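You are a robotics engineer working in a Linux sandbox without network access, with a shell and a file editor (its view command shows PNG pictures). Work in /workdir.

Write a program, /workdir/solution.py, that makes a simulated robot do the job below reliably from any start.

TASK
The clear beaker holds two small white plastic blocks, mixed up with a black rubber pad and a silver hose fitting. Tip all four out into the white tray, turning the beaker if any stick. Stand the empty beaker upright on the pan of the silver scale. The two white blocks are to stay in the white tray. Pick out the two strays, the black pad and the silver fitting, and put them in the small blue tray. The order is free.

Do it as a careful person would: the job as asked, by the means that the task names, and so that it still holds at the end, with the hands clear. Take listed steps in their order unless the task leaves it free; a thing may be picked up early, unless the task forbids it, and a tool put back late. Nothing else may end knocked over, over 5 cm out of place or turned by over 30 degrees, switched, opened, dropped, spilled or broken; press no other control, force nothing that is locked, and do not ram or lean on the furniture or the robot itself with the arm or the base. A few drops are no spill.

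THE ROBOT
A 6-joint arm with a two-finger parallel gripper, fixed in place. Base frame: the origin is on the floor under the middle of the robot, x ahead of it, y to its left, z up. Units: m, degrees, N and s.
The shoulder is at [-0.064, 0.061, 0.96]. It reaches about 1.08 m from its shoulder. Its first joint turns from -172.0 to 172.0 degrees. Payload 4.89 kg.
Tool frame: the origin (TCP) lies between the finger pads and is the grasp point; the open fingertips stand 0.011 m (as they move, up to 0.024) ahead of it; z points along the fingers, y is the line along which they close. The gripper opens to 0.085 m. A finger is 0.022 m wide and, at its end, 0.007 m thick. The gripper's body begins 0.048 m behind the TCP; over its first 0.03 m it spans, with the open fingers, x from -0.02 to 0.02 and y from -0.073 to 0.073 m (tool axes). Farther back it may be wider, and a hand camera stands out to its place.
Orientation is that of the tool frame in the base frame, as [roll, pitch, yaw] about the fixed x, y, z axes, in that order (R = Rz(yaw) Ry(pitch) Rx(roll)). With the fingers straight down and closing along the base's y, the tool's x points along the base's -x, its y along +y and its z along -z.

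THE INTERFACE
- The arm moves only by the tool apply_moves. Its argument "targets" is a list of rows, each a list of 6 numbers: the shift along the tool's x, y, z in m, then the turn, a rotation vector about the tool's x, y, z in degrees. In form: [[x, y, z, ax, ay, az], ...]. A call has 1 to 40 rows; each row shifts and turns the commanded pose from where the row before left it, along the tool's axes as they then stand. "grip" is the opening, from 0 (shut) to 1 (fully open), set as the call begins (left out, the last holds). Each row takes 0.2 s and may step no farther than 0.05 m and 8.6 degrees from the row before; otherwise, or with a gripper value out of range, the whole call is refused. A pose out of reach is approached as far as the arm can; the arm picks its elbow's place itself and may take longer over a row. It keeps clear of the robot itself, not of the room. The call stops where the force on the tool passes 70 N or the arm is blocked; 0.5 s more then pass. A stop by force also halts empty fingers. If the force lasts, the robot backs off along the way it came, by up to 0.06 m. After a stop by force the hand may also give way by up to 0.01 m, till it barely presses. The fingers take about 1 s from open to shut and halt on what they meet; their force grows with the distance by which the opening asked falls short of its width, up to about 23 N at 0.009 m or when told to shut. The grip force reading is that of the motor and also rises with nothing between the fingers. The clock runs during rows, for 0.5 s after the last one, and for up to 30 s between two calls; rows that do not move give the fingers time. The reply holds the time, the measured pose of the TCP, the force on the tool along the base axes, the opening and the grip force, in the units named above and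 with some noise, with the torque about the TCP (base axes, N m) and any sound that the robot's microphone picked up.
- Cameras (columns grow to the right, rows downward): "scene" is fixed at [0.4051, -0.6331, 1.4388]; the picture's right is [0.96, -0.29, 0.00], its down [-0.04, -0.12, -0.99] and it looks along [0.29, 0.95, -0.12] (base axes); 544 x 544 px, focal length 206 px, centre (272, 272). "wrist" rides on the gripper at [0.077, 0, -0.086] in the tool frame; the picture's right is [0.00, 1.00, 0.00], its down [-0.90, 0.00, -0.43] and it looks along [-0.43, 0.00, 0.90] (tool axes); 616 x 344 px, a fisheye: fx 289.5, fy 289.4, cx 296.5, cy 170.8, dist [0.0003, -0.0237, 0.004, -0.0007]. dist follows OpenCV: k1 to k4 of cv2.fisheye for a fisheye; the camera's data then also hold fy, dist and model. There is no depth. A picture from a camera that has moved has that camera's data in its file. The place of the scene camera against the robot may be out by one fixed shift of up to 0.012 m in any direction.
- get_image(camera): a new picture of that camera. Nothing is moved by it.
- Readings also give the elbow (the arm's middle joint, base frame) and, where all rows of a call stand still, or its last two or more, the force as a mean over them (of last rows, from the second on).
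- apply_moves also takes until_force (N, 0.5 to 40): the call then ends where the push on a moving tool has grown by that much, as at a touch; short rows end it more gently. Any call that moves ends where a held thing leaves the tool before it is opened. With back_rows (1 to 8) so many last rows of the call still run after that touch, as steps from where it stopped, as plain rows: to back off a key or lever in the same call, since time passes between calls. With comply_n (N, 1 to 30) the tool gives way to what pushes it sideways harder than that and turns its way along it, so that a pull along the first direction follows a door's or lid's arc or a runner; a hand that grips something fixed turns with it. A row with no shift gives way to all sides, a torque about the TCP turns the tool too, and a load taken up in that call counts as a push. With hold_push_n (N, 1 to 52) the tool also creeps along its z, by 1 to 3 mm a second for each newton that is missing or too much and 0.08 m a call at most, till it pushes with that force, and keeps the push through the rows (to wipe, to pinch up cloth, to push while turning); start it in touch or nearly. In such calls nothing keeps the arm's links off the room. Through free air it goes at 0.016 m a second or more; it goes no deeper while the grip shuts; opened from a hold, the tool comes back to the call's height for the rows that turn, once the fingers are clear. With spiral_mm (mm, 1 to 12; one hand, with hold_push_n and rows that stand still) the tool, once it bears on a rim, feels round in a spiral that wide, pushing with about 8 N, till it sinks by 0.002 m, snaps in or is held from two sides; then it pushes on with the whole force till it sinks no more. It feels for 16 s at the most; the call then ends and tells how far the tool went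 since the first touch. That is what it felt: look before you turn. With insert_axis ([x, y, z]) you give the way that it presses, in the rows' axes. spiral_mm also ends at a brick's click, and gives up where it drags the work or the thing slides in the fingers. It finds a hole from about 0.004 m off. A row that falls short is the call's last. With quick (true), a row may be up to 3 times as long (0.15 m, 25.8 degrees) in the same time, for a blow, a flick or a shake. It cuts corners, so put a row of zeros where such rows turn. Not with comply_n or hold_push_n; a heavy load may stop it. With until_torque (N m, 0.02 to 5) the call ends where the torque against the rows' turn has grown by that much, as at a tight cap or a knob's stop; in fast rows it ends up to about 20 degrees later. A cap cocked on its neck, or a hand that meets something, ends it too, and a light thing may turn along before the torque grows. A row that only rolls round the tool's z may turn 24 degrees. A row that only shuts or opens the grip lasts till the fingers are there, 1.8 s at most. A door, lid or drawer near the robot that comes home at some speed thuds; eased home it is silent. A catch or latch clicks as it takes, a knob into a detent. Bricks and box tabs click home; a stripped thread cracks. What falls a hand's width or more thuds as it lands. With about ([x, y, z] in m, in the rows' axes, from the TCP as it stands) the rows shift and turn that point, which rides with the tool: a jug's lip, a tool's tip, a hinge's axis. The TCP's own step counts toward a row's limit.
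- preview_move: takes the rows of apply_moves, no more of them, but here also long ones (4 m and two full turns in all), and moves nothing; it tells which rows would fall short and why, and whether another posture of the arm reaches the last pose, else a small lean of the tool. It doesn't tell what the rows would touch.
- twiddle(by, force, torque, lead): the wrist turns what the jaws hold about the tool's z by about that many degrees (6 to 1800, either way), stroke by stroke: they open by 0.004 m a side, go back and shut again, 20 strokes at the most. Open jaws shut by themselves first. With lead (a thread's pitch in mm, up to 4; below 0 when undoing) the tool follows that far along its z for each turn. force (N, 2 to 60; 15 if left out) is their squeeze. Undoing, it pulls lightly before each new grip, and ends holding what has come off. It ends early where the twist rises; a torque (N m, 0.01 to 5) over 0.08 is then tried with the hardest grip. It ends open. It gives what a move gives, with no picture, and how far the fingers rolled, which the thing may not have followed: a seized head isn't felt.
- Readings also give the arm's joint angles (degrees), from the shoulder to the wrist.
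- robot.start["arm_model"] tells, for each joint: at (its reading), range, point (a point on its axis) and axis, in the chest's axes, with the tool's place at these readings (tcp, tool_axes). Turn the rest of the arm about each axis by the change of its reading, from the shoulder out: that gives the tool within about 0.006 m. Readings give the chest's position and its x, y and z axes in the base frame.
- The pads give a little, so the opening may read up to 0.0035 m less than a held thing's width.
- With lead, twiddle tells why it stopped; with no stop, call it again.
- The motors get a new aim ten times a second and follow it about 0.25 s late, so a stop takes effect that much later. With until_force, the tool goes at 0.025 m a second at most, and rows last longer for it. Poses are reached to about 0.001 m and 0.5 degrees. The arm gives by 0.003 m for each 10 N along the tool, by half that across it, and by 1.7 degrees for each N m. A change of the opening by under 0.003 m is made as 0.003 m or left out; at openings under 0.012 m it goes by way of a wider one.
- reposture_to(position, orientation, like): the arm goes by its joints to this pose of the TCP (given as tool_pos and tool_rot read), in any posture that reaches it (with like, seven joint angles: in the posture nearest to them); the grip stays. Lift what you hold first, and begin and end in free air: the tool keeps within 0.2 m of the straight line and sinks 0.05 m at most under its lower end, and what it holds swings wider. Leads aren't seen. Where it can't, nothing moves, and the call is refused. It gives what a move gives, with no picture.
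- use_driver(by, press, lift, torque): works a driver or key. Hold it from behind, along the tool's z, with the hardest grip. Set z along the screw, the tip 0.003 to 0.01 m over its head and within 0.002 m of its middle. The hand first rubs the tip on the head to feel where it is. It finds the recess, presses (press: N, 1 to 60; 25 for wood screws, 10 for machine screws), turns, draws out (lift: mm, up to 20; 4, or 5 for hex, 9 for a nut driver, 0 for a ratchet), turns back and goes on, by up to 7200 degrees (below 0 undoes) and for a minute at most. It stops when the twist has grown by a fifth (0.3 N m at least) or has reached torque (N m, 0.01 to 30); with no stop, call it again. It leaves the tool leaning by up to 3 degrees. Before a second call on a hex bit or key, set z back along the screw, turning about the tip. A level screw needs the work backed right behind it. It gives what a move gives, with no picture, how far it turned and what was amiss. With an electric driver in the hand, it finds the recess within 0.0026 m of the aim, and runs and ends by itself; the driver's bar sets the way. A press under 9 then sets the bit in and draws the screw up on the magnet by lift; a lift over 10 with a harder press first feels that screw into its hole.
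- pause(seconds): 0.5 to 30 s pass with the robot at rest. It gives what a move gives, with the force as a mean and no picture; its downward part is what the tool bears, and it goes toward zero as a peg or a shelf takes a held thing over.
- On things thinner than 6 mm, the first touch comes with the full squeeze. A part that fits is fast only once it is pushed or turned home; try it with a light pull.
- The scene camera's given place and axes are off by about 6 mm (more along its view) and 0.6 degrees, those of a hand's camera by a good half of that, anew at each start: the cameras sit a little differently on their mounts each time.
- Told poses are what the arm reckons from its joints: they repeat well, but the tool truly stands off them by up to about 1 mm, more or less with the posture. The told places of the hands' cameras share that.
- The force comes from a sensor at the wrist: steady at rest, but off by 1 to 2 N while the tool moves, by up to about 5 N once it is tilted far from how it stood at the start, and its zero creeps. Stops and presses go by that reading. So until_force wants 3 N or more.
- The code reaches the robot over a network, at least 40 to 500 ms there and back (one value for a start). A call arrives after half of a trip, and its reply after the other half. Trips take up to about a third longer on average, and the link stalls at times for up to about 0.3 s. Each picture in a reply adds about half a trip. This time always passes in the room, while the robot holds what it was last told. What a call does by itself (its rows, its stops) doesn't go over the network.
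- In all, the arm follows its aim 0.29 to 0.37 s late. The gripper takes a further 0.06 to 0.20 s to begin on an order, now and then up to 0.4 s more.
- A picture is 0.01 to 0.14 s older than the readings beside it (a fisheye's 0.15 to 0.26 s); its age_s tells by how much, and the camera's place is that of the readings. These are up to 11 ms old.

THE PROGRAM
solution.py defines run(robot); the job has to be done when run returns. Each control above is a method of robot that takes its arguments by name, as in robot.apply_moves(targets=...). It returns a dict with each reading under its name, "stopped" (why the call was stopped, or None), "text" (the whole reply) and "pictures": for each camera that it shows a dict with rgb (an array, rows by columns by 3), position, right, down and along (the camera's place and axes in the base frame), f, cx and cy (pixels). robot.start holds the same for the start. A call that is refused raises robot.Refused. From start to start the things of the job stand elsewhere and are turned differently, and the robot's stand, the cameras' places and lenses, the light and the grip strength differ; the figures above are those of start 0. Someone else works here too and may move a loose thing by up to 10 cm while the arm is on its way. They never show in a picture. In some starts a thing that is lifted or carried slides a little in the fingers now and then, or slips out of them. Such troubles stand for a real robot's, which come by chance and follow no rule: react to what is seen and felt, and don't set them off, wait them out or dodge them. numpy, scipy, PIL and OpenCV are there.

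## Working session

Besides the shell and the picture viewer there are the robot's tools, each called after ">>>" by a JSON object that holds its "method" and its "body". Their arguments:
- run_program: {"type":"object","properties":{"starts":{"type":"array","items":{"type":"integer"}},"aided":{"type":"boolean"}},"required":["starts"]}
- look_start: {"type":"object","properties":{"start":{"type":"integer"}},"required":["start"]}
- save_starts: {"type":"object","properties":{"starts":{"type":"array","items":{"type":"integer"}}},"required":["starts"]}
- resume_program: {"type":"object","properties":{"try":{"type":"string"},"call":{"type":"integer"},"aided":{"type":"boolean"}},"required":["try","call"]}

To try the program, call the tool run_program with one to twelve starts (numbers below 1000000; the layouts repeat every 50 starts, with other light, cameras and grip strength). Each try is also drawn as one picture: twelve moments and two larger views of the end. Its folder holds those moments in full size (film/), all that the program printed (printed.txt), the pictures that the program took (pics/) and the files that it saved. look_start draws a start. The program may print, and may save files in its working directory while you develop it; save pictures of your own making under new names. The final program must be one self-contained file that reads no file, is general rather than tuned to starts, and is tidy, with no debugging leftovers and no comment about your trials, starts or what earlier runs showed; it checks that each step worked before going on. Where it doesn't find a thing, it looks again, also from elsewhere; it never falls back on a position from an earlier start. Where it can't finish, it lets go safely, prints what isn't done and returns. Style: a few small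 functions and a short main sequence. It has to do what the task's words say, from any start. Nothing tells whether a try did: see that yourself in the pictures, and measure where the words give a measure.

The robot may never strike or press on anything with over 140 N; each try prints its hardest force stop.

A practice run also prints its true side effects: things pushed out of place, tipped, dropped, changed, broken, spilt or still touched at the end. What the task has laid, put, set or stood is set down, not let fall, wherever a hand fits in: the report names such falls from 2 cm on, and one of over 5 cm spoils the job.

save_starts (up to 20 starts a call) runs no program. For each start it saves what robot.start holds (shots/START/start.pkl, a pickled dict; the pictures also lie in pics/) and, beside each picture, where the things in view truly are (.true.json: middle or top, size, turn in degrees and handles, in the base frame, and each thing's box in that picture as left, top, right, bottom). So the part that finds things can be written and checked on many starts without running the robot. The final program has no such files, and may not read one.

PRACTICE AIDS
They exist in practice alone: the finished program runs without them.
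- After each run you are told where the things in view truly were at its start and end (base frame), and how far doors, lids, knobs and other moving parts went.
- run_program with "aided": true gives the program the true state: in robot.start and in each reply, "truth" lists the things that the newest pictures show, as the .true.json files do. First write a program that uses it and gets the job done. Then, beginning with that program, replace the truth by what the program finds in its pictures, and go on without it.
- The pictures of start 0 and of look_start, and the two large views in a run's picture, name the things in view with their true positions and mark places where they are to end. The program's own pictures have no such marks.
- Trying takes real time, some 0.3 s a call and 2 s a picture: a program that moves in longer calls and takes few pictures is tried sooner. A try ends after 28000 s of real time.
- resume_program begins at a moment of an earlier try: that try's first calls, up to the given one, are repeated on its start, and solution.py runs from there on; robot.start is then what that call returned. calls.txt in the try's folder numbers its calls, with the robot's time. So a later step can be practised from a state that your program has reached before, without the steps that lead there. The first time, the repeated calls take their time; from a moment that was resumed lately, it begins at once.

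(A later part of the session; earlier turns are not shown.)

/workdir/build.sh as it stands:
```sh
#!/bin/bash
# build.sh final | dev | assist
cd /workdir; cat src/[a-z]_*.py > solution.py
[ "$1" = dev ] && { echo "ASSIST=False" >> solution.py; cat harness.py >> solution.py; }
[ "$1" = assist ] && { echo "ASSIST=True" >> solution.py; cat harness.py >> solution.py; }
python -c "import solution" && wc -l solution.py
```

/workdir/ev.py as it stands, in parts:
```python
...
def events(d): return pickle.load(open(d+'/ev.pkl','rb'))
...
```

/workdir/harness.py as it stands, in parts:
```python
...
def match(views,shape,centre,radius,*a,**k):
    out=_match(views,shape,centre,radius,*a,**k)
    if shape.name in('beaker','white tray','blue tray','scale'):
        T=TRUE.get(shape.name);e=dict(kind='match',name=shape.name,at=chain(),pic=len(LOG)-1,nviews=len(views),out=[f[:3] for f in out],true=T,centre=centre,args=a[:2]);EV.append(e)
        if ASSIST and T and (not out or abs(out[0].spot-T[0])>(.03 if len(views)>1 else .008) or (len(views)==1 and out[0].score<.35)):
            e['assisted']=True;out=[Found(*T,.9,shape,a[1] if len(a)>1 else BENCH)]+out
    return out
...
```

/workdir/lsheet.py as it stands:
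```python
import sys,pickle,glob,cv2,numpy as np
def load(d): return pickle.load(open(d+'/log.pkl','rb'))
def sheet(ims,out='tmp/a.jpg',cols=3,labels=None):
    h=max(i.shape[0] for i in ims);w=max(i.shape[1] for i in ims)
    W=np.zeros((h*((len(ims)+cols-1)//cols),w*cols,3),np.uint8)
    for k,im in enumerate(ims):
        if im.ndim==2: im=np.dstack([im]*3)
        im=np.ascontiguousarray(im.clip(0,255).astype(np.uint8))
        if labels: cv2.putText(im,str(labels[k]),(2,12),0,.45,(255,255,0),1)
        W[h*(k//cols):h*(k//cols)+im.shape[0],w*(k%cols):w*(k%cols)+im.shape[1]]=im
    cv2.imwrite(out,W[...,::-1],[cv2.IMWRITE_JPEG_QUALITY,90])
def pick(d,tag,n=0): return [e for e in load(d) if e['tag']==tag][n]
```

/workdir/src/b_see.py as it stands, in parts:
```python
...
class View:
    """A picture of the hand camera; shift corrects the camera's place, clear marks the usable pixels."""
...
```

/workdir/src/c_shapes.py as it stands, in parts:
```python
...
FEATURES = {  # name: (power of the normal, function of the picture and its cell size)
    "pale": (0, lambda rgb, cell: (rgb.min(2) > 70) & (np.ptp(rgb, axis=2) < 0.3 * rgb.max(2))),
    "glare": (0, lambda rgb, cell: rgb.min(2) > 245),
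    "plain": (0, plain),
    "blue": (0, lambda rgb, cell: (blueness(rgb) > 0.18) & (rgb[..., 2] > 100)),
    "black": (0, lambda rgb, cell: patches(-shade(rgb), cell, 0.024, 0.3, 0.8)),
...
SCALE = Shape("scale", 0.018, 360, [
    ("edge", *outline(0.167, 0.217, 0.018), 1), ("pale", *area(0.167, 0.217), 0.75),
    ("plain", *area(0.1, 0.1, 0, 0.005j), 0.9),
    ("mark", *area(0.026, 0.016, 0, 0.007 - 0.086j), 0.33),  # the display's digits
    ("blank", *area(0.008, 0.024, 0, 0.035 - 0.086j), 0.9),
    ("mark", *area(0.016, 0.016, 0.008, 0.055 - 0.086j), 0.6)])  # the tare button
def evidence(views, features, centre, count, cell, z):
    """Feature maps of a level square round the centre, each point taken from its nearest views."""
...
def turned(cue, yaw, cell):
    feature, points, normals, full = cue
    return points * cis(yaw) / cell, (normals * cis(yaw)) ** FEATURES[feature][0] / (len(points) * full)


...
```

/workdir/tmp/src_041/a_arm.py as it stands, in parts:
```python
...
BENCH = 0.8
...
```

```bash
cd /workdir && cat src/d_*.py src/e_*.py
```

```text
# The small parts, lying and standing. The x of a lying stray runs along its axis. A fitting that stands
# on its collar shows as a faint hexagon from above, and as a crescent of that collar from the side.
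# Of a block in glare only the corner on its shaded side shows.
ROUND, UPRIGHT = area(0.014, 0.014, 0.007), area(0.017, 0.017, 0.0085)[0]
FLAT, ARC = 0.007 + 1j * np.linspace(-0.003, 0.003, 7), cis(np.linspace(-70, 70, 21))
HEXAGON = [("edge", np.r_[FLAT, -FLAT] * cis(angle), np.full(14, cis(angle)), 1.15) for angle in (0, 60, 120)]
CRESCENT = [("collar", 0.0055 * ARC, ARC, 0.8), ("dark edge", 0.007 * ARC, -ARC, 1),
            ("pale", *area(0.004, 0.008, 0, -0.005), 1.5)]
SIDE = 0.0085 + 1j * np.linspace(-0.008, 0.008, 17)
CORNER = [("dark edge", np.r_[SIDE, 1j * SIDE], np.repeat([1, 1j], 17), 0.68), ("glare", *area(0.017, 0.017), 1.12)]
FITTING = [
    Shape("fitting", 0.007, 360,
          [("collar", *area(0.003, 0.012, 0, 0.01), 0.6), ("black", *area(0.01, 0.011, 0, 0.003), 0.8),
           ("dark edge", *outline(0.014, 0.0125, 0.001, 0.0045), 1)], area(0.0235, 0.0165)[0]),
    Shape("fitting", 0.023, 1, [("collar", *area(0.013, 0.013, 0.0065), 1)], UPRIGHT),
    Shape("fitting", 0.023, 60, [*HEXAGON, ("pale", *ROUND, 0.9)], UPRIGHT),
    Shape("fitting", 0.001, 360, CRESCENT, UPRIGHT)]
PAD = [
    Shape("pad", 0.006, 360,
          [("black", *area(0.008, 0.013, 0.002), 1), ("dark edge", *outline(0.009, 0.014, 0.002), 1),
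           ("edge", *outline(0.02, 0.004, 0.001, 0.0155), 0.6)],
          np.r_[area(0.01, 0.015, 0.002)[0], area(0.021, 0.004, 0, 0.015)[0]]),
    Shape("pad", 0.009, 1, [("black", *ROUND, 1.1), ("dark edge", *outline(0.014, 0.014, 0.007), 1.2)],
          area(0.015, 0.015, 0.0075)[0])]
BLOCK = [
    *(Shape("block", height, 180, [("bright edge", *outline(*size, 0.0005), 1), ("pale", *area(*size), 1)],
            area(*np.add(size, 0.001))[0]) for height, size in ((0.010, (0.018, 0.016)), (0.017, (0.017, 0.010)))),
    Shape("block", 0.011, 360, CORNER, area(0.019, 0.019)[0])]
KINDS = {"fitting": (FITTING, 0.35), "pad": (PAD, 0.5), "block": (BLOCK, 0.77)}  # with the least score
INSIDE = 0.066 + 0.056j  # half the length and width of the white tray's floor


def footprint(part):
    return part.spot + part.shape.body * cis(part.yaw)


def is_upright(part):
    return part.shape.body is UPRIGHT or part.shape.period == 1


def box_distance(points, half):
    """How far points lie outside a box round the origin; below 0 inside it."""
    x, y = abs(points.real) - half.real, abs(points.imag) - half.imag
    return np.hypot(np.maximum(x, 0), np.maximum(y, 0)) + np.minimum(np.maximum(x, y), 0)


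def within(thing, points):
    """Points in a thing's own frame."""
    return (points - thing.spot) / cis(thing.yaw)


def room_in(tray, points):
    return -box_distance(within(tray, points), INSIDE)


def lacking(names, parts):
    return list((Counter(names) - Counter(part.shape.name for part in parts)).elements())


def candidates(view, name, centre, radius, *where):
    """Where a small part may be, however it lies or stands; the likeliest first."""
    shapes, least = KINDS[name]
    return best_first(part for shape in shapes for part in match([view], shape, centre, radius, 0.0006, *where)
                      if part.score > least)


def parts_in(view, tray, names, known=()):
    """The known parts, and as many of the other named ones as show in the white tray."""
    parts = list(known)
    for name in dict.fromkeys(lacking(names, known)):
        for part in candidates(view, name, tray.spot, 0.085, TRAY_FLOOR, lambda spots: room_in(tray, spots) > 0.002):
            free = all(abs(footprint(other) - part.spot).min() > 0.002 for other in parts)
            if name in lacking(names, parts) and free and room_in(tray, footprint(part)).min() > -0.004:
                parts.append(part)
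    return parts


def covered_in(view, tray):
    """The patches of the blue tray's floor that something covers, each as the spots of its square millimetres."""
    spots = tray.spot + np.add.outer(np.arange(-44, 45) * 1j, np.arange(-24, 25)) * 0.001 * cis(tray.yaw)
    rgb = view.flat(np.dstack([spots.real, spots.imag, np.full(spots.shape, TRAY_FLOOR + 0.005)]))[0]
    red, green, blue = np.moveaxis(rgb, -1, 0)
    grey, dark = blueness(rgb) < 0.6 * np.median(blueness(rgb)), blue < 0.45 * np.median(blue)
    teal = (green - red) / (abs(blue - red) + 1)
    covered = ndimage.binary_opening(grey | dark | (teal > np.median(teal) + 0.075))
    labels, count = ndimage.label(ndimage.binary_dilation(covered, iterations=2))
    return [patch for label in range(count) if len(patch := spots[covered & (labels == label + 1)]) > 80]


# ---------------------------------------------------------------- choosing a grip or a drag

FINGER = 0.012 + 0.011j  # its thickness above the very tip, and half its width
STROKE = 0.025  # the length of a drag
STEM = Shape("pad", 0.03, 1, [], area(0.004, 0.004, 0.002)[0])
Grip = namedtuple("Grip", "merit spot angle width opening height part")
Drag = namedtuple("Drag", "spot angle closing opening", defaults=[0])


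def obstacles_for(part, things, tall=False):
    return np.concatenate([footprint(thing) for thing in things
                           if thing is not part and (not tall or thing.shape.height > 0.015 or is_upright(thing))])


def pinches(part, obstacles, height):
    """Ways to pinch a part with the fingertips at this height; the merit is about the room that they have."""
    body = footprint(part) - part.spot
    for angle in part.yaw + np.arange(0, 180, 6):
        own, others = body / cis(angle), (obstacles - part.spot) / cis(angle)
        skew = 0 if is_upright(part) else abs(np.sin(np.radians(2 * (angle - part.yaw))))
        for aside in np.linspace(-0.024, 0.024, 33):
            between, held = (own.real[abs(own.imag - aside) < reach] for reach in (0.0125, 0.005))
            if not len(held) or np.ptp(held) < 0.9 * np.ptp(between):
                continue
            middle, width = complex((between.min() + between.max()) / 2, aside), np.ptp(between)
            flaws = 0.1 * abs(aside) + 0.15 * (width - 0.014) + 0.002 * skew + 0.12 * (height - 0.002)
            for gap in (0.002, 0.003, 0.0045):
                room = box_distance(others - middle, FINGER + width / 2 + gap).min()
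                yield Grip(min(room, gap) + 0.1 * min(room, 0.01) - flaws, part.spot + middle * cis(angle), angle,
                           width, width + 2 * gap, height, part)


def grips(part, things):
    """All grips on a part, the best first; a standing pad can be taken by its stem, over the flat things."""
    choices = list(pinches(part, obstacles_for(part, things), 0.002))
    if part.shape is PAD[1]:
        choices += pinches(part._replace(shape=STEM), obstacles_for(part, things, tall=True), 0.018)
    return sorted(choices, key=lambda grip: -grip.merit)


def best_grips(parts, things, least):
    """The best grip on each of the parts that has a good enough one."""
    best = [grips(part, things)[0] for part in parts]
    return sorted((grip for grip in best if grip.merit > least), key=lambda grip: -grip.merit)


def free_spot(grip, parts, tray):
    """Where in the tray the fingers can set a part down, as far as may be from the other parts."""
    others = np.array([part.spot for part in parts if part is not grip.part])
    spots = [spot for spot in tray.spot + area(0.08, 0.06)[0] * cis(tray.yaw)
             if box_distance((footprint(tray) - spot) / cis(grip.angle), FINGER + grip.width / 2 + 0.006).min() > 0.005]
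    return max(spots, key=lambda spot: abs(others - spot).min())


def rolls(fitting, obstacles, angle):
    """Ways to roll a lying fitting with a fingertip on its round end only, for it would slip on the hexagon."""
    for along, opening in ((0.007, 0), (-0.0075, 0.016)):
        for spot in fitting.spot + along * cis(fitting.yaw) + np.arange(-0.005, 0.009, 0.001) * cis(angle):
            if box_distance((obstacles - spot) / cis(fitting.yaw), FINGER + opening / 2).min() > 0.0005:
                yield Drag(spot, angle, fitting.yaw, opening)


def off_walls(tray, spot):
    """The nearest spot at which the shut fingers keep clear of the white tray's walls."""
    local, limit = within(tray, spot), INSIDE - FINGER - 0.002 - 0.002j
    clipped = complex(np.clip(local.real, -limit.real, limit.real), np.clip(local.imag, -limit.imag, limit.imag))
    return tray.spot + clipped * cis(tray.yaw)


def drags(part, things, tray):
    """Ways to draw a part toward the tray's middle by its top, first the way that it rolls."""
    start, local = off_walls(tray, part.spot), within(tray, part.spot)
    inward = np.angle(tray.spot - part.spot, deg=True)
    rolling = inward if is_upright(part) else inward + wrap(part.yaw + 90 - inward, 180)
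    angles = [np.angle(off_walls(tray, start + STROKE * cis(angle)) - start, deg=True)
              for angle in (rolling, inward, inward + 45, inward - 45)]
    if part.shape is FITTING[0]:
        yield from list(rolls(part, obstacles_for(part, things, tall=True), angles[0]))[:1]
    along_wall = tray.yaw + 90 * (INSIDE.real - abs(local.real) < INSIDE.imag - abs(local.imag))
    yield from (Drag(start, angle, along_wall) for angle in angles)


# ---------------------------------------------------------------- finding things

# A viewpoint: the camera's height over the thing, the tool's roll and least lean, how far the thing is
# to the side, and the angle between the fingers and the line of sight.
Viewpoint = namedtuple("Viewpoint", "height roll lean aside aim", defaults=(0, 0, 0, 18))
ATTEMPTS = 5

# How far out to search for each thing, the least score that is worth a close look, and the least score there.
Search = namedtuple("Search", "shape reach likely sure")
SEARCHES = {search.shape.name: search for search in (
    Search(BLUE_TRAY, 1.12, 0.45, 0.55), Search(SCALE, 0.96, 0.35, 0.28),
    Search(WHITE_TRAY, 0.93, 0.17, 0.32), Search(BEAKER, 0.85, 0.41, 0.48))}


class Eye:
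    """Looks with the hand camera and keeps where the things were last seen."""

    def __init__(self, arm):
        self.arm, self.places = arm, {}
        self.shift = self.clear = self.last = self.first_sweep = None

    def view(self):
        picture, clear = self.arm.picture(), self.clear.copy()
        if self.arm.width < OPEN - 0.005:
            clear[185:] = False
        if self.arm.has_beaker:
            clear[:, round(picture["cx"]) - 100:round(picture["cx"]) + 100] = False
        return View(picture, self.shift, clear)

    def sweep(self, bearings, height):
        """Pictures of the room in front of the robot, from high up."""
        arm, pictures = self.arm, []
        arm.grip(OPEN)
        for bearing in sorted(bearings, reverse=bool(arm.bearing(arm.pose.spot) > np.mean(bearings))):
            arm.travel(Pose(arm.column + 0.45 * cis(bearing), BENCH + height, bearing, 5), BENCH + 0.3)
            pictures.append(arm.picture())
        if self.shift is None:
            self.shift, self.clear = calibrate(pictures, *arm.measured())
        return [View(picture, self.shift, self.clear) for picture in pictures]

    def look(self, spot, z, viewpoint):
        def pose(lean):
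            turned = Pose(spot, z, self.arm.bearing(spot) + (10 if viewpoint.roll else 0), lean, viewpoint.roll)
            x, y, down = frame(turned)[1].apply([-np.tan(np.radians(viewpoint.aim)), 0, 1])
            shift = viewpoint.height * complex(x, y) / down + viewpoint.aside * cis(turned.heading + 90)
            return placing(CAMERA, raised(turned, viewpoint.height, shift))
        self.arm.travel(self.arm.least_lean(map(pose, range(viewpoint.lean, 56, 5))))
        return self.view()

    def locate(self, shape, viewpoints):
        """Where a thing is now: looks where it was, then from the other viewpoints, and follows it if it has moved."""
        guess = before = self.places.pop(shape.name)
        sure = SEARCHES[shape.name].sure
        for viewpoint in viewpoints:
            for _ in range(3):
                self.last = self.look(guess.spot, guess.ground + shape.height, viewpoint)
                found = match([self.last], shape, before.spot, 0.13, 0.0015, guess.ground)
                if not found or found[0].score < 0.7 * sure:
                    break
                moved, guess = abs(found[0].spot - guess.spot) > 0.025, found[0]
                if not moved and guess.score > sure:
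                    self.places[shape.name] = guess
                    return guess
                if not moved:
                    break
        raise Trouble(f"the {shape.name} is not where it was")

    def finds(self, search, views):
        """Whether a close look confirms one of the likely places of a thing in these views."""
        guesses = match(views, search.shape, self.arm.column, search.reach, 0.003, BENCH, lambda s: s.real > -0.05)
        for guess in (guess for guess in guesses if guess.score > search.likely):
            self.places[guess.shape.name] = guess
            with suppress(Trouble):
                self.locate(guess.shape, [Viewpoint(0.3), Viewpoint(0.24)])
                return True
        return False

    def survey(self):
        """Finds the things whose place isn't known, with a second sweep from other places if need be."""
        for bearings, height in ((range(-75, 76, 25), 0.4), (range(-63, 64, 18), 0.3)):
            wanted = [name for name in SEARCHES if name not in self.places]
            views = self.sweep(bearings, height) if wanted else []
            self.first_sweep = self.first_sweep or views
            missing = [name for name in wanted if not self.finds(SEARCHES[name], views)]
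        if missing:
            raise Trouble(f"the {' and the '.join(missing)} did not show")


def let_go(arm, eye):
    """Puts a held thing back where it was taken, and lifts the open hand clear."""
    if arm.has_beaker:
        arm.go(raised(arm.pose, 0.03))
        stand_beaker(arm, eye, eye.places["beaker"].spot, eye.places["beaker"].ground)
    elif arm.taken and arm.width > 0.002:
        set_down(arm, arm.taken)
    arm.go(arm.pose._replace(z=max(arm.pose.z, BENCH + 0.17)))
    if arm.radius(arm.pose.spot) < 0.6:
        arm.go(arm.pose._replace(lean=0))  # a leaning hand would bring the wrist too near the column
    arm.grip(OPEN)


def persistent(step):
    """After a trouble the hand lets go, what went out of sight is found anew, and the step starts over."""
    def attempts(arm, eye, *args):
        for attempt in range(ATTEMPTS):
            try:
                if attempt:
                    let_go(arm, eye)
                eye.survey()
                return step(arm, eye, *args)
            except Trouble:
                if attempt == ATTEMPTS - 1:
                    raise
    return attempts
```

```bash
cd /workdir && cat src/f_*.py src/g_*.py src/h_*.py
```

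```text
# ---------------------------------------------------------------- the beaker

SLANT = 55  # the tool's lean while it holds the beaker upright
OVER_BEAKER = [Viewpoint(0.16), Viewpoint(0.25), Viewpoint(0.25, aside=0.1)]

# The way of the pouring lip: the beaker's tilt, how far the lip has gone ahead, its height over the bench.
LIP_DOWN = [(55, 0, 0.15), (80, 0, 0.075), (90, 0, 0.053), (99, 0, 0.038)]
LIP_LOW = [(111, 0, 0.032), (117, 0.009, 0.026), (125, 0.011, 0.024), (135, 0.011, 0.032)]
LIP_SHAKE = [(150, 0.02, 0.05), (140, 0.02, 0.045)] * 3
LIP_UP = [(135, 0.015, 0.055), (105, 0.02, 0.085), (80, 0.02, 0.11), (55, 0.02, 0.16)]


def on_beaker(point, height, slant=SLANT):
    """Points of the held beaker in the tool frame; they are given from the middle of the base, x away from the hand."""
    offsets = np.broadcast_arrays(point.real + 0.004, point.imag, height - 0.066)
    return frame(Pose(0j, 0, 0, slant))[1].inv().apply(np.transpose(offsets))


LIP = on_beaker(0.035, 0.095)
NEAR_SIDE = cis(np.linspace(120, 240, 41))
SLIDES = np.arange(-0.004, 0.04, 0.001)


def beaker_at(arm, spot, z, slant=SLANT):
    """The pose that holds the beaker upright there, turned aside as far as the elbow needs."""
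    for heading in arm.bearing(spot) - np.arange(15, 101, 5):
        if arm.radius(spot - 0.248 * cis(heading)) > 0.335:
            break
    return placing(on_beaker(0, 0, slant), Pose(spot, z, heading, slant))


def past_beaker(arm, eye, shape):
    """Locates a thing beside the held beaker, first from the side that the arm comes from."""
    side = np.sign(arm.bearing(arm.pose.spot) - arm.bearing(eye.places[shape.name].spot)) or 1
    return eye.locate(shape, [Viewpoint(0.3, aside=0.22 * side), Viewpoint(0.3, aside=-0.22 * side)])


def hold_of(arm, eye):
    """The lean at which the held beaker is upright, and how far it has slid, told by the dark arcs of base and rim."""
    view, (position, turn) = eye.view(), arm.measured()
    dark = lines(-shade(view.rgb) / 2, 1, 7)

    def support(radius, height, slant):
        u, v = view.pixels(position + turn.apply(on_beaker(radius * NEAR_SIDE, height, slant)))
        along = np.gradient(u + 1j * v)
        return np.percentile(-np.real(ndimage.map_coordinates(dark, [v, u], order=1) * (abs(along) / along) ** 2), 35)
    score, slant, slide = max((support(0.0335, -slide, slant) + support(0.0345, 0.095 - slide, slant), slant, slide)
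                              for slant in range(SLANT, -31, -5) for slide in SLIDES)
    return (slant, slide) if score > 0.35 else (SLANT, SLIDES[-1])  # no arc shows if it has slid straight to its rim


def check_hold(arm, eye):
    slant, slide = hold_of(arm, eye)
    if slant < SLANT - 10 or slide > 0.006:
        raise Trouble("the beaker has shifted in the fingers")


def shows_through_beaker(arm, eye, thing):
    """Whether a thing under the held beaker is still in place; the glass shrinks it toward the sides."""
    picture = arm.picture()
    rows, columns = np.indices(picture["rgb"].shape[:2], np.float32)
    columns -= picture["cx"]
    rgb = cv2.remap(picture["rgb"], picture["cx"] + columns / (1 + (columns / 175) ** 2), rows, cv2.INTER_LINEAR)
    found = match([View({**picture, "rgb": rgb}, eye.shift, eye.clear)], thing.shape, thing.spot, 0.05, 0.0015)
    return bool(found) and found[0].score > 0.3 and abs(found[0].spot - thing.spot) < 0.01


def take_beaker(arm, eye):
    arm.grip(OPEN)
    beaker = eye.locate(BEAKER, OVER_BEAKER)
    hold = beaker_at(arm, beaker.spot, beaker.ground)
    before = placing((0, 0, 0.05), hold)
    arm.go(Pose(beaker.spot - 0.05 * cis(hold.heading), beaker.ground + 0.135, hold.heading, 30), before)
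    if not arm.feel(hold, pace=0.12):
        arm.go(before)
        raise Trouble("a finger touched something beside the beaker")
    arm.grip(0)
    if not 0.06 < arm.width < 0.076:
        arm.grip(OPEN)
        raise Trouble("the fingers missed the beaker")
    arm.go(raised(hold, 0.085), raised(hold, 0.12)._replace(lean=25), pace=0.5)
    check_hold(arm, eye)


def stand_beaker(arm, eye, spot, ground):
    """Lowers the beaker upright till it touches, however it has swung or slid in the fingers, and lets go."""
    arm.travel(beaker_at(arm, spot, ground + 0.06), BENCH + (0.23 if abs(arm.pose.spot - spot) > 0.1 else 0))
    down = beaker_at(arm, spot, ground, hold_of(arm, eye)[0])
    arm.go(raised(down, 0.06), pace=0.5)
    if arm.feel(raised(down, -0.028), pace=0.08):
        raise Trouble("the beaker did not touch down")
    arm.grip(OPEN)
    eye.places["beaker"] = eye.places["beaker"]._replace(spot=spot, ground=ground)
    back = placing((0, 0, 0.06), arm.pose)
    arm.go(back, raised(back, 0.08)._replace(lean=30))


def plan_pour(arm, eye, tray, stages, lift):
    """The poses of each stage, with the lip close to the near wall and the hand as nearly along the bench as may be."""
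    bearing = arm.bearing(tray.spot)
    along_bench = bearing + np.clip(wrap(eye.places["scale"].yaw - bearing), -90, -60)
    for heading in along_bench - np.array([*range(0, 70, 7), -7, -14]):
        line = tray.spot - np.arange(0, 0.05, 0.001) * cis(heading)
        lip = line[room_in(tray, line) > 0.022][-1]
        plan = [[placing(LIP, Pose(lip + ahead * cis(heading), BENCH + z + lift, heading, SLANT - tilt))
                 for tilt, ahead, z in stage] for stage in stages]
        if all(arm.reaches([raised(pose, 0, spare * cis(bearing)) for pose in sum(plan, [])]) for spare in (0.02, 0)):
            return plan
    raise Trouble("the white tray is out of reach")


@persistent
def pour(arm, eye, shake=False):
    """Tips the beaker slowly over its far lip, low in the white tray, so that nothing bounces out."""
    if not arm.has_beaker:
        take_beaker(arm, eye)
    for _ in range(2):
        tray = past_beaker(arm, eye, WHITE_TRAY)
        down, low, out = plan_pour(arm, eye, tray, [LIP_DOWN, LIP_LOW, LIP_SHAKE * shake + LIP_UP], 0.018 * shake)
        arm.travel(down[0], BENCH + 0.2)
        if shows_through_beaker(arm, eye, tray):
            break
    check_hold(arm, eye)
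    arm.go(*down, pace=0.4)
    arm.go(*low, pace=0.06)
    arm.go(*out)


def pan_of(scale):
    return scale.spot + 0.017j * cis(scale.yaw)


def is_on_pan(eye):
    pan = pan_of(eye.locate(SCALE, [Viewpoint(0.3), Viewpoint(0.3, aside=0.1)]))
    return abs(eye.locate(BEAKER, OVER_BEAKER).spot - pan) < 0.03


@persistent
def weigh(arm, eye):
    if not arm.has_beaker:
        if is_on_pan(eye):
            return
        take_beaker(arm, eye)
    stand_beaker(arm, eye, pan_of(past_beaker(arm, eye, SCALE)), PAN)
    if not is_on_pan(eye):
        raise Trouble("the beaker is off the middle of the pan")


# ---------------------------------------------------------------- the strays

TIP = 0.0235  # how far the nearly shut fingertips stand ahead of the TCP
OVERHEAD = [Viewpoint(0.18, 180, 20), Viewpoint(0.24, 180, 25), Viewpoint(0.32)]
SIDEWAYS = [Viewpoint(0.2, 180, 20, 0.12), Viewpoint(0.2, 180, 45), Viewpoint(0.2, 180, 20, -0.12)]
OVER_BLUE = [Viewpoint(0.17, 180, 20, aim=10), Viewpoint(0.28, 180, 20, aim=10)]
STRAYS, BLOCKS = ["fitting", "pad"], ["block", "block"]
MOVES = 16  # the most picks and drags that the sorting may take


@persistent
def look_into_tray(arm, eye, names):
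    """The white tray and the named parts in it; looks from the sides for those that don't show from above."""
    arm.grip(OPEN)
    tray = eye.locate(WHITE_TRAY, OVERHEAD)
    parts = parts_in(eye.last, tray, names)
    for viewpoint in SIDEWAYS:
        if lacking(names, parts):
            parts = parts_in(eye.look(tray.spot, BENCH + WHITE_TRAY.height, viewpoint), tray, names, parts)
    return tray, parts


def on_bench(eye, guess):
    """A closer sight of a part, if the bench was bare there at first and it shows at one spot from two sides."""
    maps = evidence(eye.first_sweep, ["black", "collar"], guess.spot, 4, 0.002, BENCH + guess.shape.height)[1]
    if max(values.real.max() for values in maps.values()) > 0.5:
        return None
    views = [eye.look(guess.spot, BENCH, Viewpoint(0.22, 180, 20, aside)) for aside in (-0.07, 0, 0.07)]
    sights = [part for view in views for part in candidates(view, guess.shape.name, guess.spot, 0.004)[:1]
              if part.score > 0.4 and abs(part.spot - guess.spot) < 0.004]
    return best_first(sights)[0] if len(sights) > 1 else None


def find_lost(eye):
    """A stray that has fallen on the bench round the two trays."""
    white, blue = eye.places["white tray"], eye.places["blue tray"]
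    for spot in np.linspace(white.spot, blue.spot, int(abs(blue.spot - white.spot) / 0.1) + 2):
        view = eye.look(spot, BENCH, OVERHEAD[1])
        for guess in best_first(part for name in STRAYS for part in candidates(view, name, spot, 0.14)):
            outside = box_distance(within(blue, guess.spot), 0.03 + 0.05j) > 0
            if outside and guess.score > 0.5 and (part := on_bench(eye, guess)):
                return part
    raise Trouble("a stray shows neither in a tray nor on the bench")


def pointing_down(arm, eye, spot, angle, height):
    """The fingertips at a height over the spot, closing along the angle, the camera toward the bench's free front."""
    heading = arm.bearing(spot)
    away = heading + np.clip(wrap(eye.places["scale"].yaw + 90 - heading), -60, 60)
    roll = heading - away + wrap(away - angle - 90, 180)
    return arm.least_lean(placing((0, 0, TIP), Pose(spot, height, heading, lean, roll)) for lean in range(0, 31, 3))


def lower(arm, pose, opening):
    """Brings the fingers down into the tray; False if they touched something on the way."""
    arm.travel(raised(pose, 0.05), BENCH + 0.13)
    arm.grip(opening)
    arm.go(raised(pose, 0.034), pace=0.5)
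    return arm.feel(pose) or arm.pose.z < pose.z + 0.004


def drag_free(arm, eye, drag):
    """Lays a fingertip lightly on a part, and slides, rolls or topples it away from the wall."""
    if not lower(arm, pointing_down(arm, eye, drag.spot, drag.closing, TRAY_FLOOR + 0.003), drag.opening):
        arm.follow(arm.path([raised(arm.pose, 0, STROKE * cis(drag.angle))], 0.07), hold_push_n=2)
    arm.go(raised(arm.pose, 0.05), pace=0.5)


def pick(arm, eye, grip):
    low = pointing_down(arm, eye, grip.spot, grip.angle, grip.part.ground + grip.height)
    if not lower(arm, low, grip.opening):
        raise Trouble("the fingers did not get down between the parts")
    arm.grip(0)
    if not 0.002 < arm.width < max(grip.width, 0.005) + 0.0013:
        arm.grip(arm.width + 0.006)
        raise Trouble("the fingers did not close on one part alone")
    arm.taken = low
    arm.go(raised(low, 0.043), pace=0.4)


def set_down(arm, low):
    """Opens only a little, for the blue tray is hardly wider than the fingers."""
    arm.travel(raised(low, 0.035))
    arm.feel(low)
    arm.grip(max(arm.width + 0.006, 0.02))
    arm.go(placing((0, 0, 0.05), arm.pose), pace=0.5)
    arm.grip(OPEN)


def move_aside(arm, eye, grip, spot):
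    pick(arm, eye, grip)
    set_down(arm, raised(arm.taken, 0, spot - grip.spot))


def move_to_blue(arm, eye, grip):
    """Sets the stray down in a free half of the blue tray."""
    pick(arm, eye, grip)
    position, turn = frame(arm.taken)
    along = grip.part.shape.body.real
    middle = grip.part.spot + (along.min() + along.max()) / 2 * cis(grip.part.yaw)
    held = turn.inv().apply([middle.real, middle.imag, grip.part.ground + 0.007] - position)
    blue = eye.locate(BLUE_TRAY, OVER_BLUE)
    covered = covered_in(eye.last, blue)
    spot = min(blue.spot + np.array([-0.021j, 0.021j]) * cis(blue.yaw),
               key=lambda s: max(sum(np.sum(abs(patch - s) < 0.022) for patch in covered), 30) - arm.radius(s))
    poses = (Pose(spot, TRAY_FLOOR + 0.008 + 0.00012 * lean, arm.bearing(spot) + 10, lean, 180)
             for lean in range(20, 56, 5))
    set_down(arm, arm.least_lean(placing(held, pose) for pose in poses))


def moves(eye, strays, parts, tray):
    """What may be done next, the most promising first: take a stray, else make room for the fingers."""
    things = [*parts, tray, eye.places["blue tray"]]
    inside = [stray for stray in strays if stray in parts]
    near = [part for part in parts if part not in strays and any(abs(part.spot - s.spot) < 0.04 for s in inside)]
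    yield from ((move_to_blue, grip) for grip in best_grips(strays, things, 0.001))
    yield from ((move_aside, grip, free_spot(grip, parts, tray)) for grip in best_grips(near, things, 0.0005))
    yield from ((drag_free, drag) for turn in zip(*(drags(stray, things, tray) for stray in inside)) for drag in turn)
    yield from ((move_to_blue, grip) for stray in strays for grip in grips(stray, things) if grip.merit > -0.002)


def next_move(arm, eye, left, tried):
    """Looks for the strays that are left, and chooses the best move that has not been tried yet."""
    tray, parts = look_into_tray(arm, eye, left + BLOCKS)
    strays = [part for part in parts if part.shape.name in left] or [find_lost(eye)]
    for action, move, *args in moves(eye, strays, parts, tray):
        local = within(tray, move.spot)
        if all(abs(local - spot) > 0.003 or abs(wrap(move.angle - angle, 180)) > 12 for spot, angle in tried):
            tried.append((local, move.angle))
            return action, move, *args
    raise Trouble(f"there is no way to grip the {strays[0].shape.name}")


@persistent
def count_in_blue(arm, eye):
    """How many parts lie in the blue tray; two that touch make one large patch."""
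    blue = eye.locate(BLUE_TRAY, OVER_BLUE)
    return sum(1 + (len(patch) > 410) for patch in covered_in(eye.last, blue))


def sort_strays(arm, eye):
    left, count, tried = STRAYS, 0, []
    while count < len(STRAYS):
        if len(tried) == MOVES:
            raise Trouble("a stray could not be moved")
        action, move, *args = next_move(arm, eye, left, tried)
        try:
            action(arm, eye, move, *args)
        except Trouble:
            let_go(arm, eye)
        if action is move_to_blue:
            before, count = count, count_in_blue(arm, eye)
            left = lacking(STRAYS, [move.part]) if count > before else left


# ---------------------------------------------------------------- the job

def pour_rest(arm, eye):
    if len(look_into_tray(arm, eye, STRAYS + BLOCKS)[1]) < 4:
        pour(arm, eye, True)
        weigh(arm, eye)


def check_blocks(arm, eye):
    if len(look_into_tray(arm, eye, BLOCKS)[1]) < 2:
        raise Trouble("a block does not show in the white tray")


def run(robot):
    arm = Arm(robot)
    eye = Eye(arm)
    steps = [("tip the beaker out", pour),
             ("stand it on the scale", weigh),
             ("get all four parts into the white tray", pour_rest),
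             ("move the strays to the blue tray", sort_strays),
             ("leave the beaker on the pan", weigh),
             ("leave the two blocks in the white tray", check_blocks)]
    try:
        while steps:
            steps[0][1](arm, eye)
            steps.pop(0)
    except (Trouble, robot.Refused) as trouble:
        print(f"Stopped, because {trouble}. Not done:", "; ".join(name for name, _ in steps))
    with suppress(Trouble, robot.Refused):
        let_go(arm, eye)
        arm.go(raised(arm.pose, 0.1))
```

```bash
cd /workdir && ls runs | tail -5 && ls runs/045_start174/pics | head -50 && ./build.sh final && awk 'length>120{print FILENAME": "FNR}' solution.py; python -m pyflakes solution.py 2>&1 | head; grep -n -i -E "open\(|pickle|truth|imwrite|print\(|start [0-9]|trial|run [0-9]" solution.py
```

```text
045_start174
045_start177
045_start178
045_start184
045_start185
000_scene.json
000_scene.png
000_wrist.json
000_wrist.png
005_wrist.json
005_wrist.png
008_wrist.json
008_wrist.png
012_wrist.json
012_wrist.png
015_wrist.json
015_wrist.png
019_wrist.json
019_wrist.png
022_wrist.json
022_wrist.png
026_wrist.json
026_wrist.png
030_wrist.json
030_wrist.png
034_wrist.json
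034_wrist.png
038_wrist.json
038_wrist.png
042_wrist.json
042_wrist.png
047_wrist.json
047_wrist.png
055_wrist.json
055_wrist.png
058_wrist.json
058_wrist.png
064_wrist.json
064_wrist.png
067_wrist.json
067_wrist.png
078_wrist.json
078_wrist.png
082_wrist.json
082_wrist.png
086_wrist.json
086_wrist.png
094_wrist.json
094_wrist.png
098_wrist.json
098_wrist.png
103_wrist.json
103_wrist.png
107_wrist.json
107_wrist.png
999 solution.py
python3.13: No module named pyflakes
411:def footprint(part):
450:            free = all(abs(footprint(other) - part.spot).min() > 0.002 for other in parts)
451:            if name in lacking(names, parts) and free and room_in(tray, footprint(part)).min() > -0.004:
478:    return np.concatenate([footprint(thing) for thing in things
484:    body = footprint(part) - part.spot
518:             if box_distance((footprint(tray) - spot) / cis(grip.angle), FINGER + grip.width / 2 + 0.006).min() > 0.005]
996:        print(f"Stopped, because {trouble}. Not done:", "; ".join(name for name, _ in steps))
```

```bash
cd /workdir && python - <<'E'
import ast,re,collections
src=open('solution.py').read()
t=ast.parse(src)
names=[]
for n in ast.walk(t):
    if isinstance(n,(ast.FunctionDef,ast.ClassDef)): names.append(n.name)
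for n in t.body:
    if isinstance(n,ast.Assign):
        for tg in n.targets:
            for x in ast.walk(tg):
                if isinstance(x,ast.Name): names.append(x.id)
    if isinstance(n,(ast.Import,ast.ImportFrom)):
        for a in n.names: names.append(a.asname or a.name)
for nm in sorted(set(names)):
    c=len(re.findall(r'\b'+nm+r'\b',src))
    if c<2: print('unused',nm)
# unused locals / args
for f in ast.walk(t):
    if isinstance(f,ast.FunctionDef):
        st={x.id for x in ast.walk(f) if isinstance(x,ast.Name) and isinstance(x.ctx,ast.Store)}|{a.arg for a in f.args.args}
        ld={x.id for x in ast.walk(f) if isinstance(x,ast.Name) and isinstance(x.ctx,ast.Load)}
        u=st-ld-{'_','self'}
        if u: print(f.name,u)
        if f.end_lineno-f.lineno>20: print('long',f.name,f.end_lineno-f.lineno+1)
E
python - <<'E'
from PIL import Image
import os
d='/workdir/runs/045_start174/pics/'
ims=[Image.open(d+n).convert('RGB') for n in ('078_wrist.png','082_wrist.png')]
W,H=ims[0].size
o=Image.new('RGB',(W*2,H))
for i,im in enumerate(ims): o.paste(im,(i*W,0))
o.save('/workdir/tmp/a.jpg',quality=90)
E
```

```text
count_in_blue {'arm'}
```

View /workdir/tmp/a.jpg

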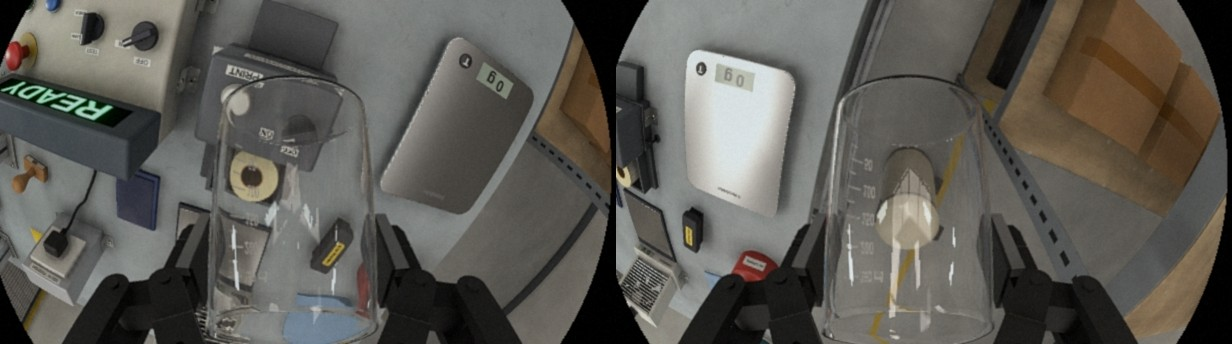

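```bash
cd /workdir && cat t_marg.py && cat ev.py | head -70 && cat harness.py
```

```text
from ev import *
import collections
M=collections.defaultdict(list)
for d in sys.argv[1:]:
    for e in events(d):
        if e['kind']=='match' and e['nviews']==1 and e['out']:
            k='through' if 'through' in e['at'] else 'past' if 'past' in e['at'] else 'finds' if 'finds' in e['at'] else 'other'
            M[e['name'],k].append((round(float(e['out'][0][2]),2),d.split('start')[-1]+':'+str(e['pic'])))
        if e['kind']=='match' and e['nviews']>1 and e['out']: M[e['name'],'sweep'].append((round(float(e['out'][0][2]),2),d.split('start')[-1]+'/'+str(round(float(e['out'][1][2]),2))))
for k,v in sorted(M.items()): print(k,SEARCHES[k[0]][2:],len(v),' '.join(f'{a}@{b}' for a,b in sorted(v)[:5]))
from dev import *
def events(d): return pickle.load(open(d+'/ev.pkl','rb'))
def F(x):
    sh=[s for s in FITTING+PAD+BLOCK+[STEM,BEAKER,WHITE_TRAY,BLUE_TRAY,SCALE] if s.name==x[4] and s.height==x[5]][0]
    return Found(*x[1:4],sh)
def isa(x,k): return isinstance(x,(list,tuple)) and len(x) and isinstance(x[0],str) and x[0]==k
def story(d,full=False):
    E=events(d);[e.update(i=i) for i,e in enumerate(E)];print('\n==',d)
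    for e in E:
        k=e['kind']
        if k=='move':
            if e['stopped'] or full and e['opt']: print(f"   #{e['n']} t{e['t']:.0f} {e['at']} {e['opt']} z{e['tool_pos'][2]:.4f} w{e['width']*1000:.1f} f{np.array(e['ft_force'])} {(e['stopped'] or '')[:60]}")
        elif k=='match':
            T=e['true'];o=e['out']
            if full or e.get('assisted'): print(f"   match {e['name']} pic{e['pic']} {'ASSIST' if e.get('assisted') else ''}",[(round(float(x[2]),2),round(abs(x[0]-T[0])*1000) if T else None) for x in o[:2]])
        elif k=='parts_in':
            print(f"\n  parts pic{e['pic']}",' '.join(f"{x[4]}{x[5]*1000:.0f}:{x[3]:.2f}" for x in e.get('out',[])),end=';')
        elif k!='calibrate':
            g=[f"{x[7][4]} merit{x[1]*1000:.1f} w{x[4]*1000:.0f} o{x[5]*1000:.0f}" for x in e['args'] if isa(x,'Grip')]
            g+=["drag" for x in e['args'] if isa(x,'Drag')]
            o=e.get('out')
            if not isinstance(o,str):
                if k=='covered_in': o=[len(x) for x in o] if isinstance(o,list) else len(o)
                if k=='plan_pour': o=round(o[0][0][2]-np.angle(o[0][0][0]-.06,deg=True))
                if k=='pick': o=[round(m['width']*1000,1) for m in E[e['i']:] if m['kind']=='move' and m['opt'].get('grip')==0][0]
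            if o is not None or g or full: print(' ',k,*g,'' if o is None else o,end=';' if not full else '\n')
def trays(d,which=None):
    E=events(d);L=load(d);cal=[e for e in E if e['kind']=='calibrate'][0]['out'];ims=[];lab=[]
    for i,e in enumerate(E):
        if e['kind']=='parts_in':
            nxt=[x for x in E[i+1:] if x['kind'] in('pick','drag_free','shove_apart','parts_in')][:1]
            gs=[(Grip if isa(x,'Grip') else Drag)(*x[1:]) for n in nxt for x in n['args'] if isa(x,'Grip') or isa(x,'Drag')]
            tray=F([x for x in e['args'] if isa(x,'Found')][0])
            ims.append(draw_parts(View(L[e['pic']]['pic'],*cal),tray,[F(x) for x in e['out']],gs,cell=.0005))
            lab.append(f"{d.split('start')[-1]} p{e['pic']} "+(f"{nxt[0]['kind']} {nxt[0].get('out') if isinstance(nxt[0].get('out'),str) else ''}"[:42] if nxt and nxt[0]['kind']!='parts_in' else ''))
    return ims[:which],lab[:which]
if __name__=='__main__':
    ims=[];lab=[]
    for d in sys.argv[2:]:
        story(d,'f' in sys.argv[1])
        if 'p' in sys.argv[1]:
            a,b=trays(d);ims+=a;lab+=b
    if ims: sheet(ims,'tmp/a.jpg',5,lab)


# ======== dev harness (not part of the final program)
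import pickle, sys, traceback
LOG=[];EV=[]
NAMES={'beaker':'lab beaker','white tray':'weighing tray','blue tray':'spacer tray','scale':'bench scale pan','pad':'spare clamp pad','fitting':'hose fitting','block':'guide block'}
TRUE={}
def chain():
    f=sys._getframe(2);o=[]
    while f and f.f_code.co_name!='run':
        n=f.f_code.co_name
        if n[0] not in '<_': o.append(n)
        f=f.f_back
    return '/'.join(o[::-1])
def _note(r):
    for k,n in NAMES.items():
        for t in r.get('truth',[]):
            if t['name']==n and (k=='scale' or 'centre' in t):
                p=t.get('centre',t.get('top'));s=complex(p[0],p[1])
                if k=='scale': s-=.017j*cis(t['yaw'])
                TRUE[k]=(s,t['yaw'])
class _Robot:
    def __init__(s,r): s.r=r;s.start=r.start;s.Refused=r.Refused;s.last=r.start;s.n=0;_note(r.start)
    def apply_moves(s,**k):
        r=s.last=s.r.apply_moves(**k);s.n+=1
        EV.append(dict(kind='move',n=s.n,at=chain(),rows=len(k['targets']),opt={a:b for a,b in k.items() if a!='targets'},text=r['text'] if r['stopped'] or 'sound' in r['text'] else '',
            **{a:r[a] for a in('t','stopped','tool_pos','tool_rot','width','ft_force','joint angles')}))
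        return r
    def get_image(s,camera):
        r=s.r.get_image(camera=camera);_note(r);s.n+=1;at=chain()
        LOG.append(dict(tag='fan' if 'sweep' in at else at,n=s.n,pic=r['pictures'][camera],truth=r.get('truth',[]),p=np.array(s.last['tool_pos']),
            R=Rotation.from_euler('xyz',s.last['tool_rot'],degrees=True).as_matrix(),width=s.last['width'],t=s.last['t']))
        return r
    def __getattr__(s,a): return getattr(s.r,a)
def _spy(name):
    f=globals()[name]
    def _g(*a,**k):
        e=dict(kind=name,at=chain(),pic=len(LOG)-1,args=[x for x in a if isinstance(x,(Grip,Drag,Found,float,int,complex,str))]);EV.append(e)
        try: e['out']=out=f(*a,**k)
        except Trouble as t: e['out']='Trouble '+str(t);raise
        return out
    globals()[name]=_g
_match=match
def match(views,shape,centre,radius,*a,**k):
    out=_match(views,shape,centre,radius,*a,**k)
    if shape.name in('beaker','white tray','blue tray','scale'):
        T=TRUE.get(shape.name);e=dict(kind='match',name=shape.name,at=chain(),pic=len(LOG)-1,nviews=len(views),out=[f[:3] for f in out],true=T,centre=centre,args=a[:2]);EV.append(e)
        if ASSIST and T and (not out or abs(out[0].spot-T[0])>(.03 if len(views)>1 else .008) or (len(views)==1 and out[0].score<.35)):
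            e['assisted']=True;out=[Found(*T,.9,shape,a[1] if len(a)>1 else BENCH)]+out
    return out
for _n in('parts_in','pick','shove_apart','move_aside','drag_free','set_down','take_beaker','pour','stand_beaker','calibrate','check_hold','shows_through_beaker','find_lost','on_bench','covered_in','plan_pour','is_on_pan'):
    if _n in globals(): _spy(_n)
def _init(self,msg):
    Exception.__init__(self,msg);at=chain()
    if 'finds' not in at: print('trouble:',str(msg)[:90]);EV.append(dict(kind='trouble',at=at,pic=len(LOG)-1,args=[],out=str(msg)))
Trouble.__init__=_init
_run=run
def run(robot):
    try: _run(_Robot(robot))
    except Exception: traceback.print_exc(file=sys.stdout)
    finally:
        def plain(x):
            if isinstance(x,Found) and x.shape.name=='fitting' and x.shape.period==60: return ('Found',*x[:3],x.shape.name,x.shape.height)
            if isinstance(x,Found): return ('Found',*x[:3],x.shape.name,x.shape.height)
            if isinstance(x,Grip): return ('Grip',*x[:-1],plain(x.part))
            if isinstance(x,Drag): return ('Drag',*x)
            if isinstance(x,dict): return {k:plain(v) for k,v in x.items()}
            if isinstance(x,(list,tuple)): return [plain(v) for v in x]
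            return x
        pickle.dump(LOG,open('log.pkl','wb'));pickle.dump(plain(EV),open('ev.pkl','wb'))
```

```bash
cd /workdir && cat dev.py | head -30; cat > t_grey.py <<'E'
from ev import *
import glob,dev
FEATURES['grey']=(0, lambda rgb, cell: (rgb.min(2) > 40) & (np.ptp(rgb, axis=2) < 0.3 * rgb.max(2)))
S2=SCALE._replace(cues=[('grey',*c[1:]) if c[0]=='pale' else c for c in SCALE.cues])
def cues(view,shape,spot,yaw):
    cell=.0015;size=max(abs(c[1]).max() for c in shape.cues);m=int(size/cell)+3
    spots,maps=evidence([view],{c[0] for c in shape.cues},spot,m,cell,BENCH+shape.height)
    o=[]
    for cue in shape.cues:
        off,w=turned(cue,yaw,cell)
        v=ndimage.map_coordinates(maps[cue[0]],[m+off.imag,m+off.real],order=1)
        o.append(float(np.clip(np.vdot(w,v).real,0,1)))
    return o
rows=[]
for d in sorted(glob.glob('runs/04[45]_*')+glob.glob('runs/03[12]_*')):
    E=events(d);L=load(d);cal=[e for e in E if e['kind']=='calibrate'][0]['out']
    good=[e for e in E if e['kind']=='match' and e['name']=='scale' and e['nviews']==1 and e['out']]
    for e in good:
        if 'past' not in e['at']: continue
        pic=L[e['pic']]['pic'];clear=cal[1].copy();clear[185:]=False;clear[:,round(pic['cx'])-100:round(pic['cx'])+100]=False
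        v=View(pic,cal[0],clear);s,y,sc=e['out'][0]
        a=cues(v,SCALE,s,y);b=cues(v,S2,s,y)
        rows.append((np.prod(a),np.prod(b),d[5:],e['pic'],np.round(a,2),round(b[1],2)))
for r in sorted(rows,key=lambda r:r[0])[:14]: print(f'{r[0]:.2f} {r[1]:.2f}',*r[2:])
print(len(rows))
E
python t_grey.py
```

```text
import glob,sys,time,pickle
for f in sorted(glob.glob('/workdir/src/[a-z]_*.py')): exec(compile(open(f).read(),f,'exec'))
from lsheet import *
np.set_printoptions(precision=1,suppress=True,linewidth=170)
NAMES={'beaker':'lab beaker','white tray':'weighing tray','blue tray':'spacer tray','scale':'bench scale pan','pad':'spare clamp pad','fitting':'hose fitting','block':'guide block'}
def truths(e,k):
    out=[]
    for t in e['truth']:
        if t['name']==NAMES[k] and (k=='scale' or 'centre' in t):
            p=t.get('centre',t.get('top'));s=complex(p[0],p[1])
            if k=='scale': s-=.017j*cis(t['yaw'])
            out.append((s,t['yaw'],p[2],t.get('tilt')))
    return out
def truth(L,k):
    for e in L:
        t=truths(e,k)
        if t: return t[0]
def calib(L):
    fan=[e for e in L if e['tag'] in('fan','start')]
    w=fan[-1]['pic'];A=np.array([w['right'],w['down'],w['along']])
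    R=A.T@np.array([[0,1,0],[-.9027,0,-.4302],[-.4302,0,.9027]]);p=w['position']-R@[.0768,0,-.0859]
    return calibrate([e['pic'] for e in fan],p,Rotation.from_matrix(R))
def draw_parts(v,tray,parts,gs=(),cell=.0004,half=.08,z=.811):
    n=int(half/cell);st=np.arange(-n,n+1)*cell
    S=tray.spot+(st[None]+1j*st[:,None])*cis(tray.yaw)
    im=np.ascontiguousarray(v.flat(np.dstack([S.real,S.imag,np.full(S.shape,z)]))[0].clip(0,255).astype(np.uint8))
    def px(p):
        q=(np.atleast_1d(p)-tray.spot)/cis(tray.yaw)/cell;return np.int32(np.c_[q.real+n,q.imag+n].round())
    for p in parts:
        col={'fitting':(0,0,255),'pad':(255,0,0),'block':(0,160,0)}[p.shape.name]
0.01 0.01 032_start150 18 [0.4 1.  0.1 1.  0.1 0.8] 1.0
0.02 0.02 032_start150 17 [0.2 1.  0.1 1.  1.  0.8] 1.0
0.06 0.06 032_start150 19 [0.3 1.  0.3 1.  0.8 0.8] 1.0
0.20 0.37 045_start174 16 [0.4 0.6 1.  1.  1.  1. ] 1.0
0.34 0.34 032_start156 17 [0.6 1.  1.  1.  0.7 0.8] 1.0
0.38 0.38 031_start124 16 [0.6 1.  1.  1.  0.6 1. ] 1.0
0.41 0.41 031_start124 25 [0.6 1.  1.  1.  0.7 1. ] 1.0
0.45 0.45 032_start153 16 [0.6 1.  1.  1.  0.9 0.9] 1.0
0.46 0.46 031_start131 16 [0.6 1.  1.  1.  0.8 1. ] 1.0
0.48 0.48 044_start156 16 [0.6 1.  1.  1.  0.8 1. ] 1.0
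0.48 0.48 031_start124 24 [0.6 1.  1.  0.8 1.  1. ] 1.0
0.48 0.48 044_start338 16 [0.5 1.  1.  1.  0.9 1. ] 1.0
0.52 0.52 045_start162 16 [0.5 1.  1.  1.  1.  1. ] 1.0
0.55 0.55 045_start185 16 [0.6 1.  1.  1.  1.  1. ] 1.0
55
```

```bash
cd /workdir && cat > t_grey2.py <<'E'
from ev import *
import glob
FEATURES['grey']=(0, lambda rgb, cell: (rgb.min(2) > 45) & (np.ptp(rgb, axis=2) < 0.3 * rgb.max(2)))
S2=SCALE._replace(cues=[('grey',*c[1:]) if c[0]=='pale' else c for c in SCALE.cues])
for d in sorted(glob.glob('runs/04[45]_*'))[int(sys.argv[1])::2]:
    t0=time.time()
    E=events(d);L=load(d);cal=[e for e in E if e['kind']=='calibrate'][0]['out']
    e=[e for e in E if e['kind']=='match' and e['name']=='scale' and e['nviews']>1][0]
    views=[View(x['pic'],*cal) for x in L[:7]]
    o=match(views,S2,e['centre'],.96,.003,BENCH,lambda s:s.real>-.05)
    print(d[5:],[round(float(x[2]),2) for x in e['out'][:3]],[round(float(x.score),2) for x in o[:3]],round(abs(o[0].spot-e['out'][0][0])*1000),round(time.time()-t0),flush=True)
E
(OMP_NUM_THREADS=1 timeout 550 python t_grey2.py 0 > tmp/g0.txt & OMP_NUM_THREADS=1 timeout 550 python t_grey2.py 1 > tmp/g1.txt; wait); cat tmp/g0.txt tmp/g1.txt
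```

```text
044_start150 [0.55, 0.23, 0.21] [0.55, 0.23, 0.21] 0 22
044_start206 [0.77, 0.21, 0.18] [0.77, 0.21, 0.18] 0 21
044_start225 [0.57, 0.27, 0.23] [0.57, 0.27, 0.23] 0 22
044_start269 [0.73, 0.34, 0.28] [0.73, 0.34, 0.28] 0 22
044_start302 [0.83, 0.28, 0.19] [0.83, 0.28, 0.19] 0 21
044_start331 [0.68, 0.29, 0.21] [0.68, 0.29, 0.21] 0 21
045_start161 [0.6, 0.29, 0.2] [0.6, 0.29, 0.2] 0 21
045_start164 [0.78, 0.23, 0.18] [0.78, 0.23, 0.18] 0 20
045_start167 [0.77, 0.24, 0.17] [0.77, 0.24, 0.17] 0 22
045_start172 [0.82, 0.26, 0.18] [0.82, 0.26, 0.18] 0 21
045_start177 [0.69, 0.27, 0.24] [0.69, 0.27, 0.24] 0 22
045_start184 [0.76, 0.33, 0.17] [0.76, 0.33, 0.17] 0 22
044_start156 [0.73, 0.21, 0.19] [0.73, 0.21, 0.19] 0 21
044_start218 [0.83, 0.22, 0.18] [0.83, 0.22, 0.18] 0 21
044_start268 [0.74, 0.23, 0.16] [0.74, 0.23, 0.16] 0 22
044_start273 [0.62, 0.31, 0.17] [0.62, 0.31, 0.17] 0 22
044_start318 [0.71, 0.2, 0.17] [0.71, 0.2, 0.17] 0 21
044_start338 [0.88, 0.29, 0.21] [0.88, 0.29, 0.21] 0 21
045_start162 [0.82, 0.35, 0.18] [0.82, 0.35, 0.18] 0 22
045_start166 [0.88, 0.33, 0.29] [0.88, 0.33, 0.29] 0 20
045_start170 [0.74, 0.28, 0.19] [0.74, 0.28, 0.19] 0 22
045_start174 [0.8, 0.25, 0.19] [0.8, 0.25, 0.19] 0 21
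045_start178 [0.63, 0.37, 0.21] [0.63, 0.37, 0.21] 0 22
045_start185 [0.74, 0.29, 0.18] [0.74, 0.29, 0.18] 0 22
```

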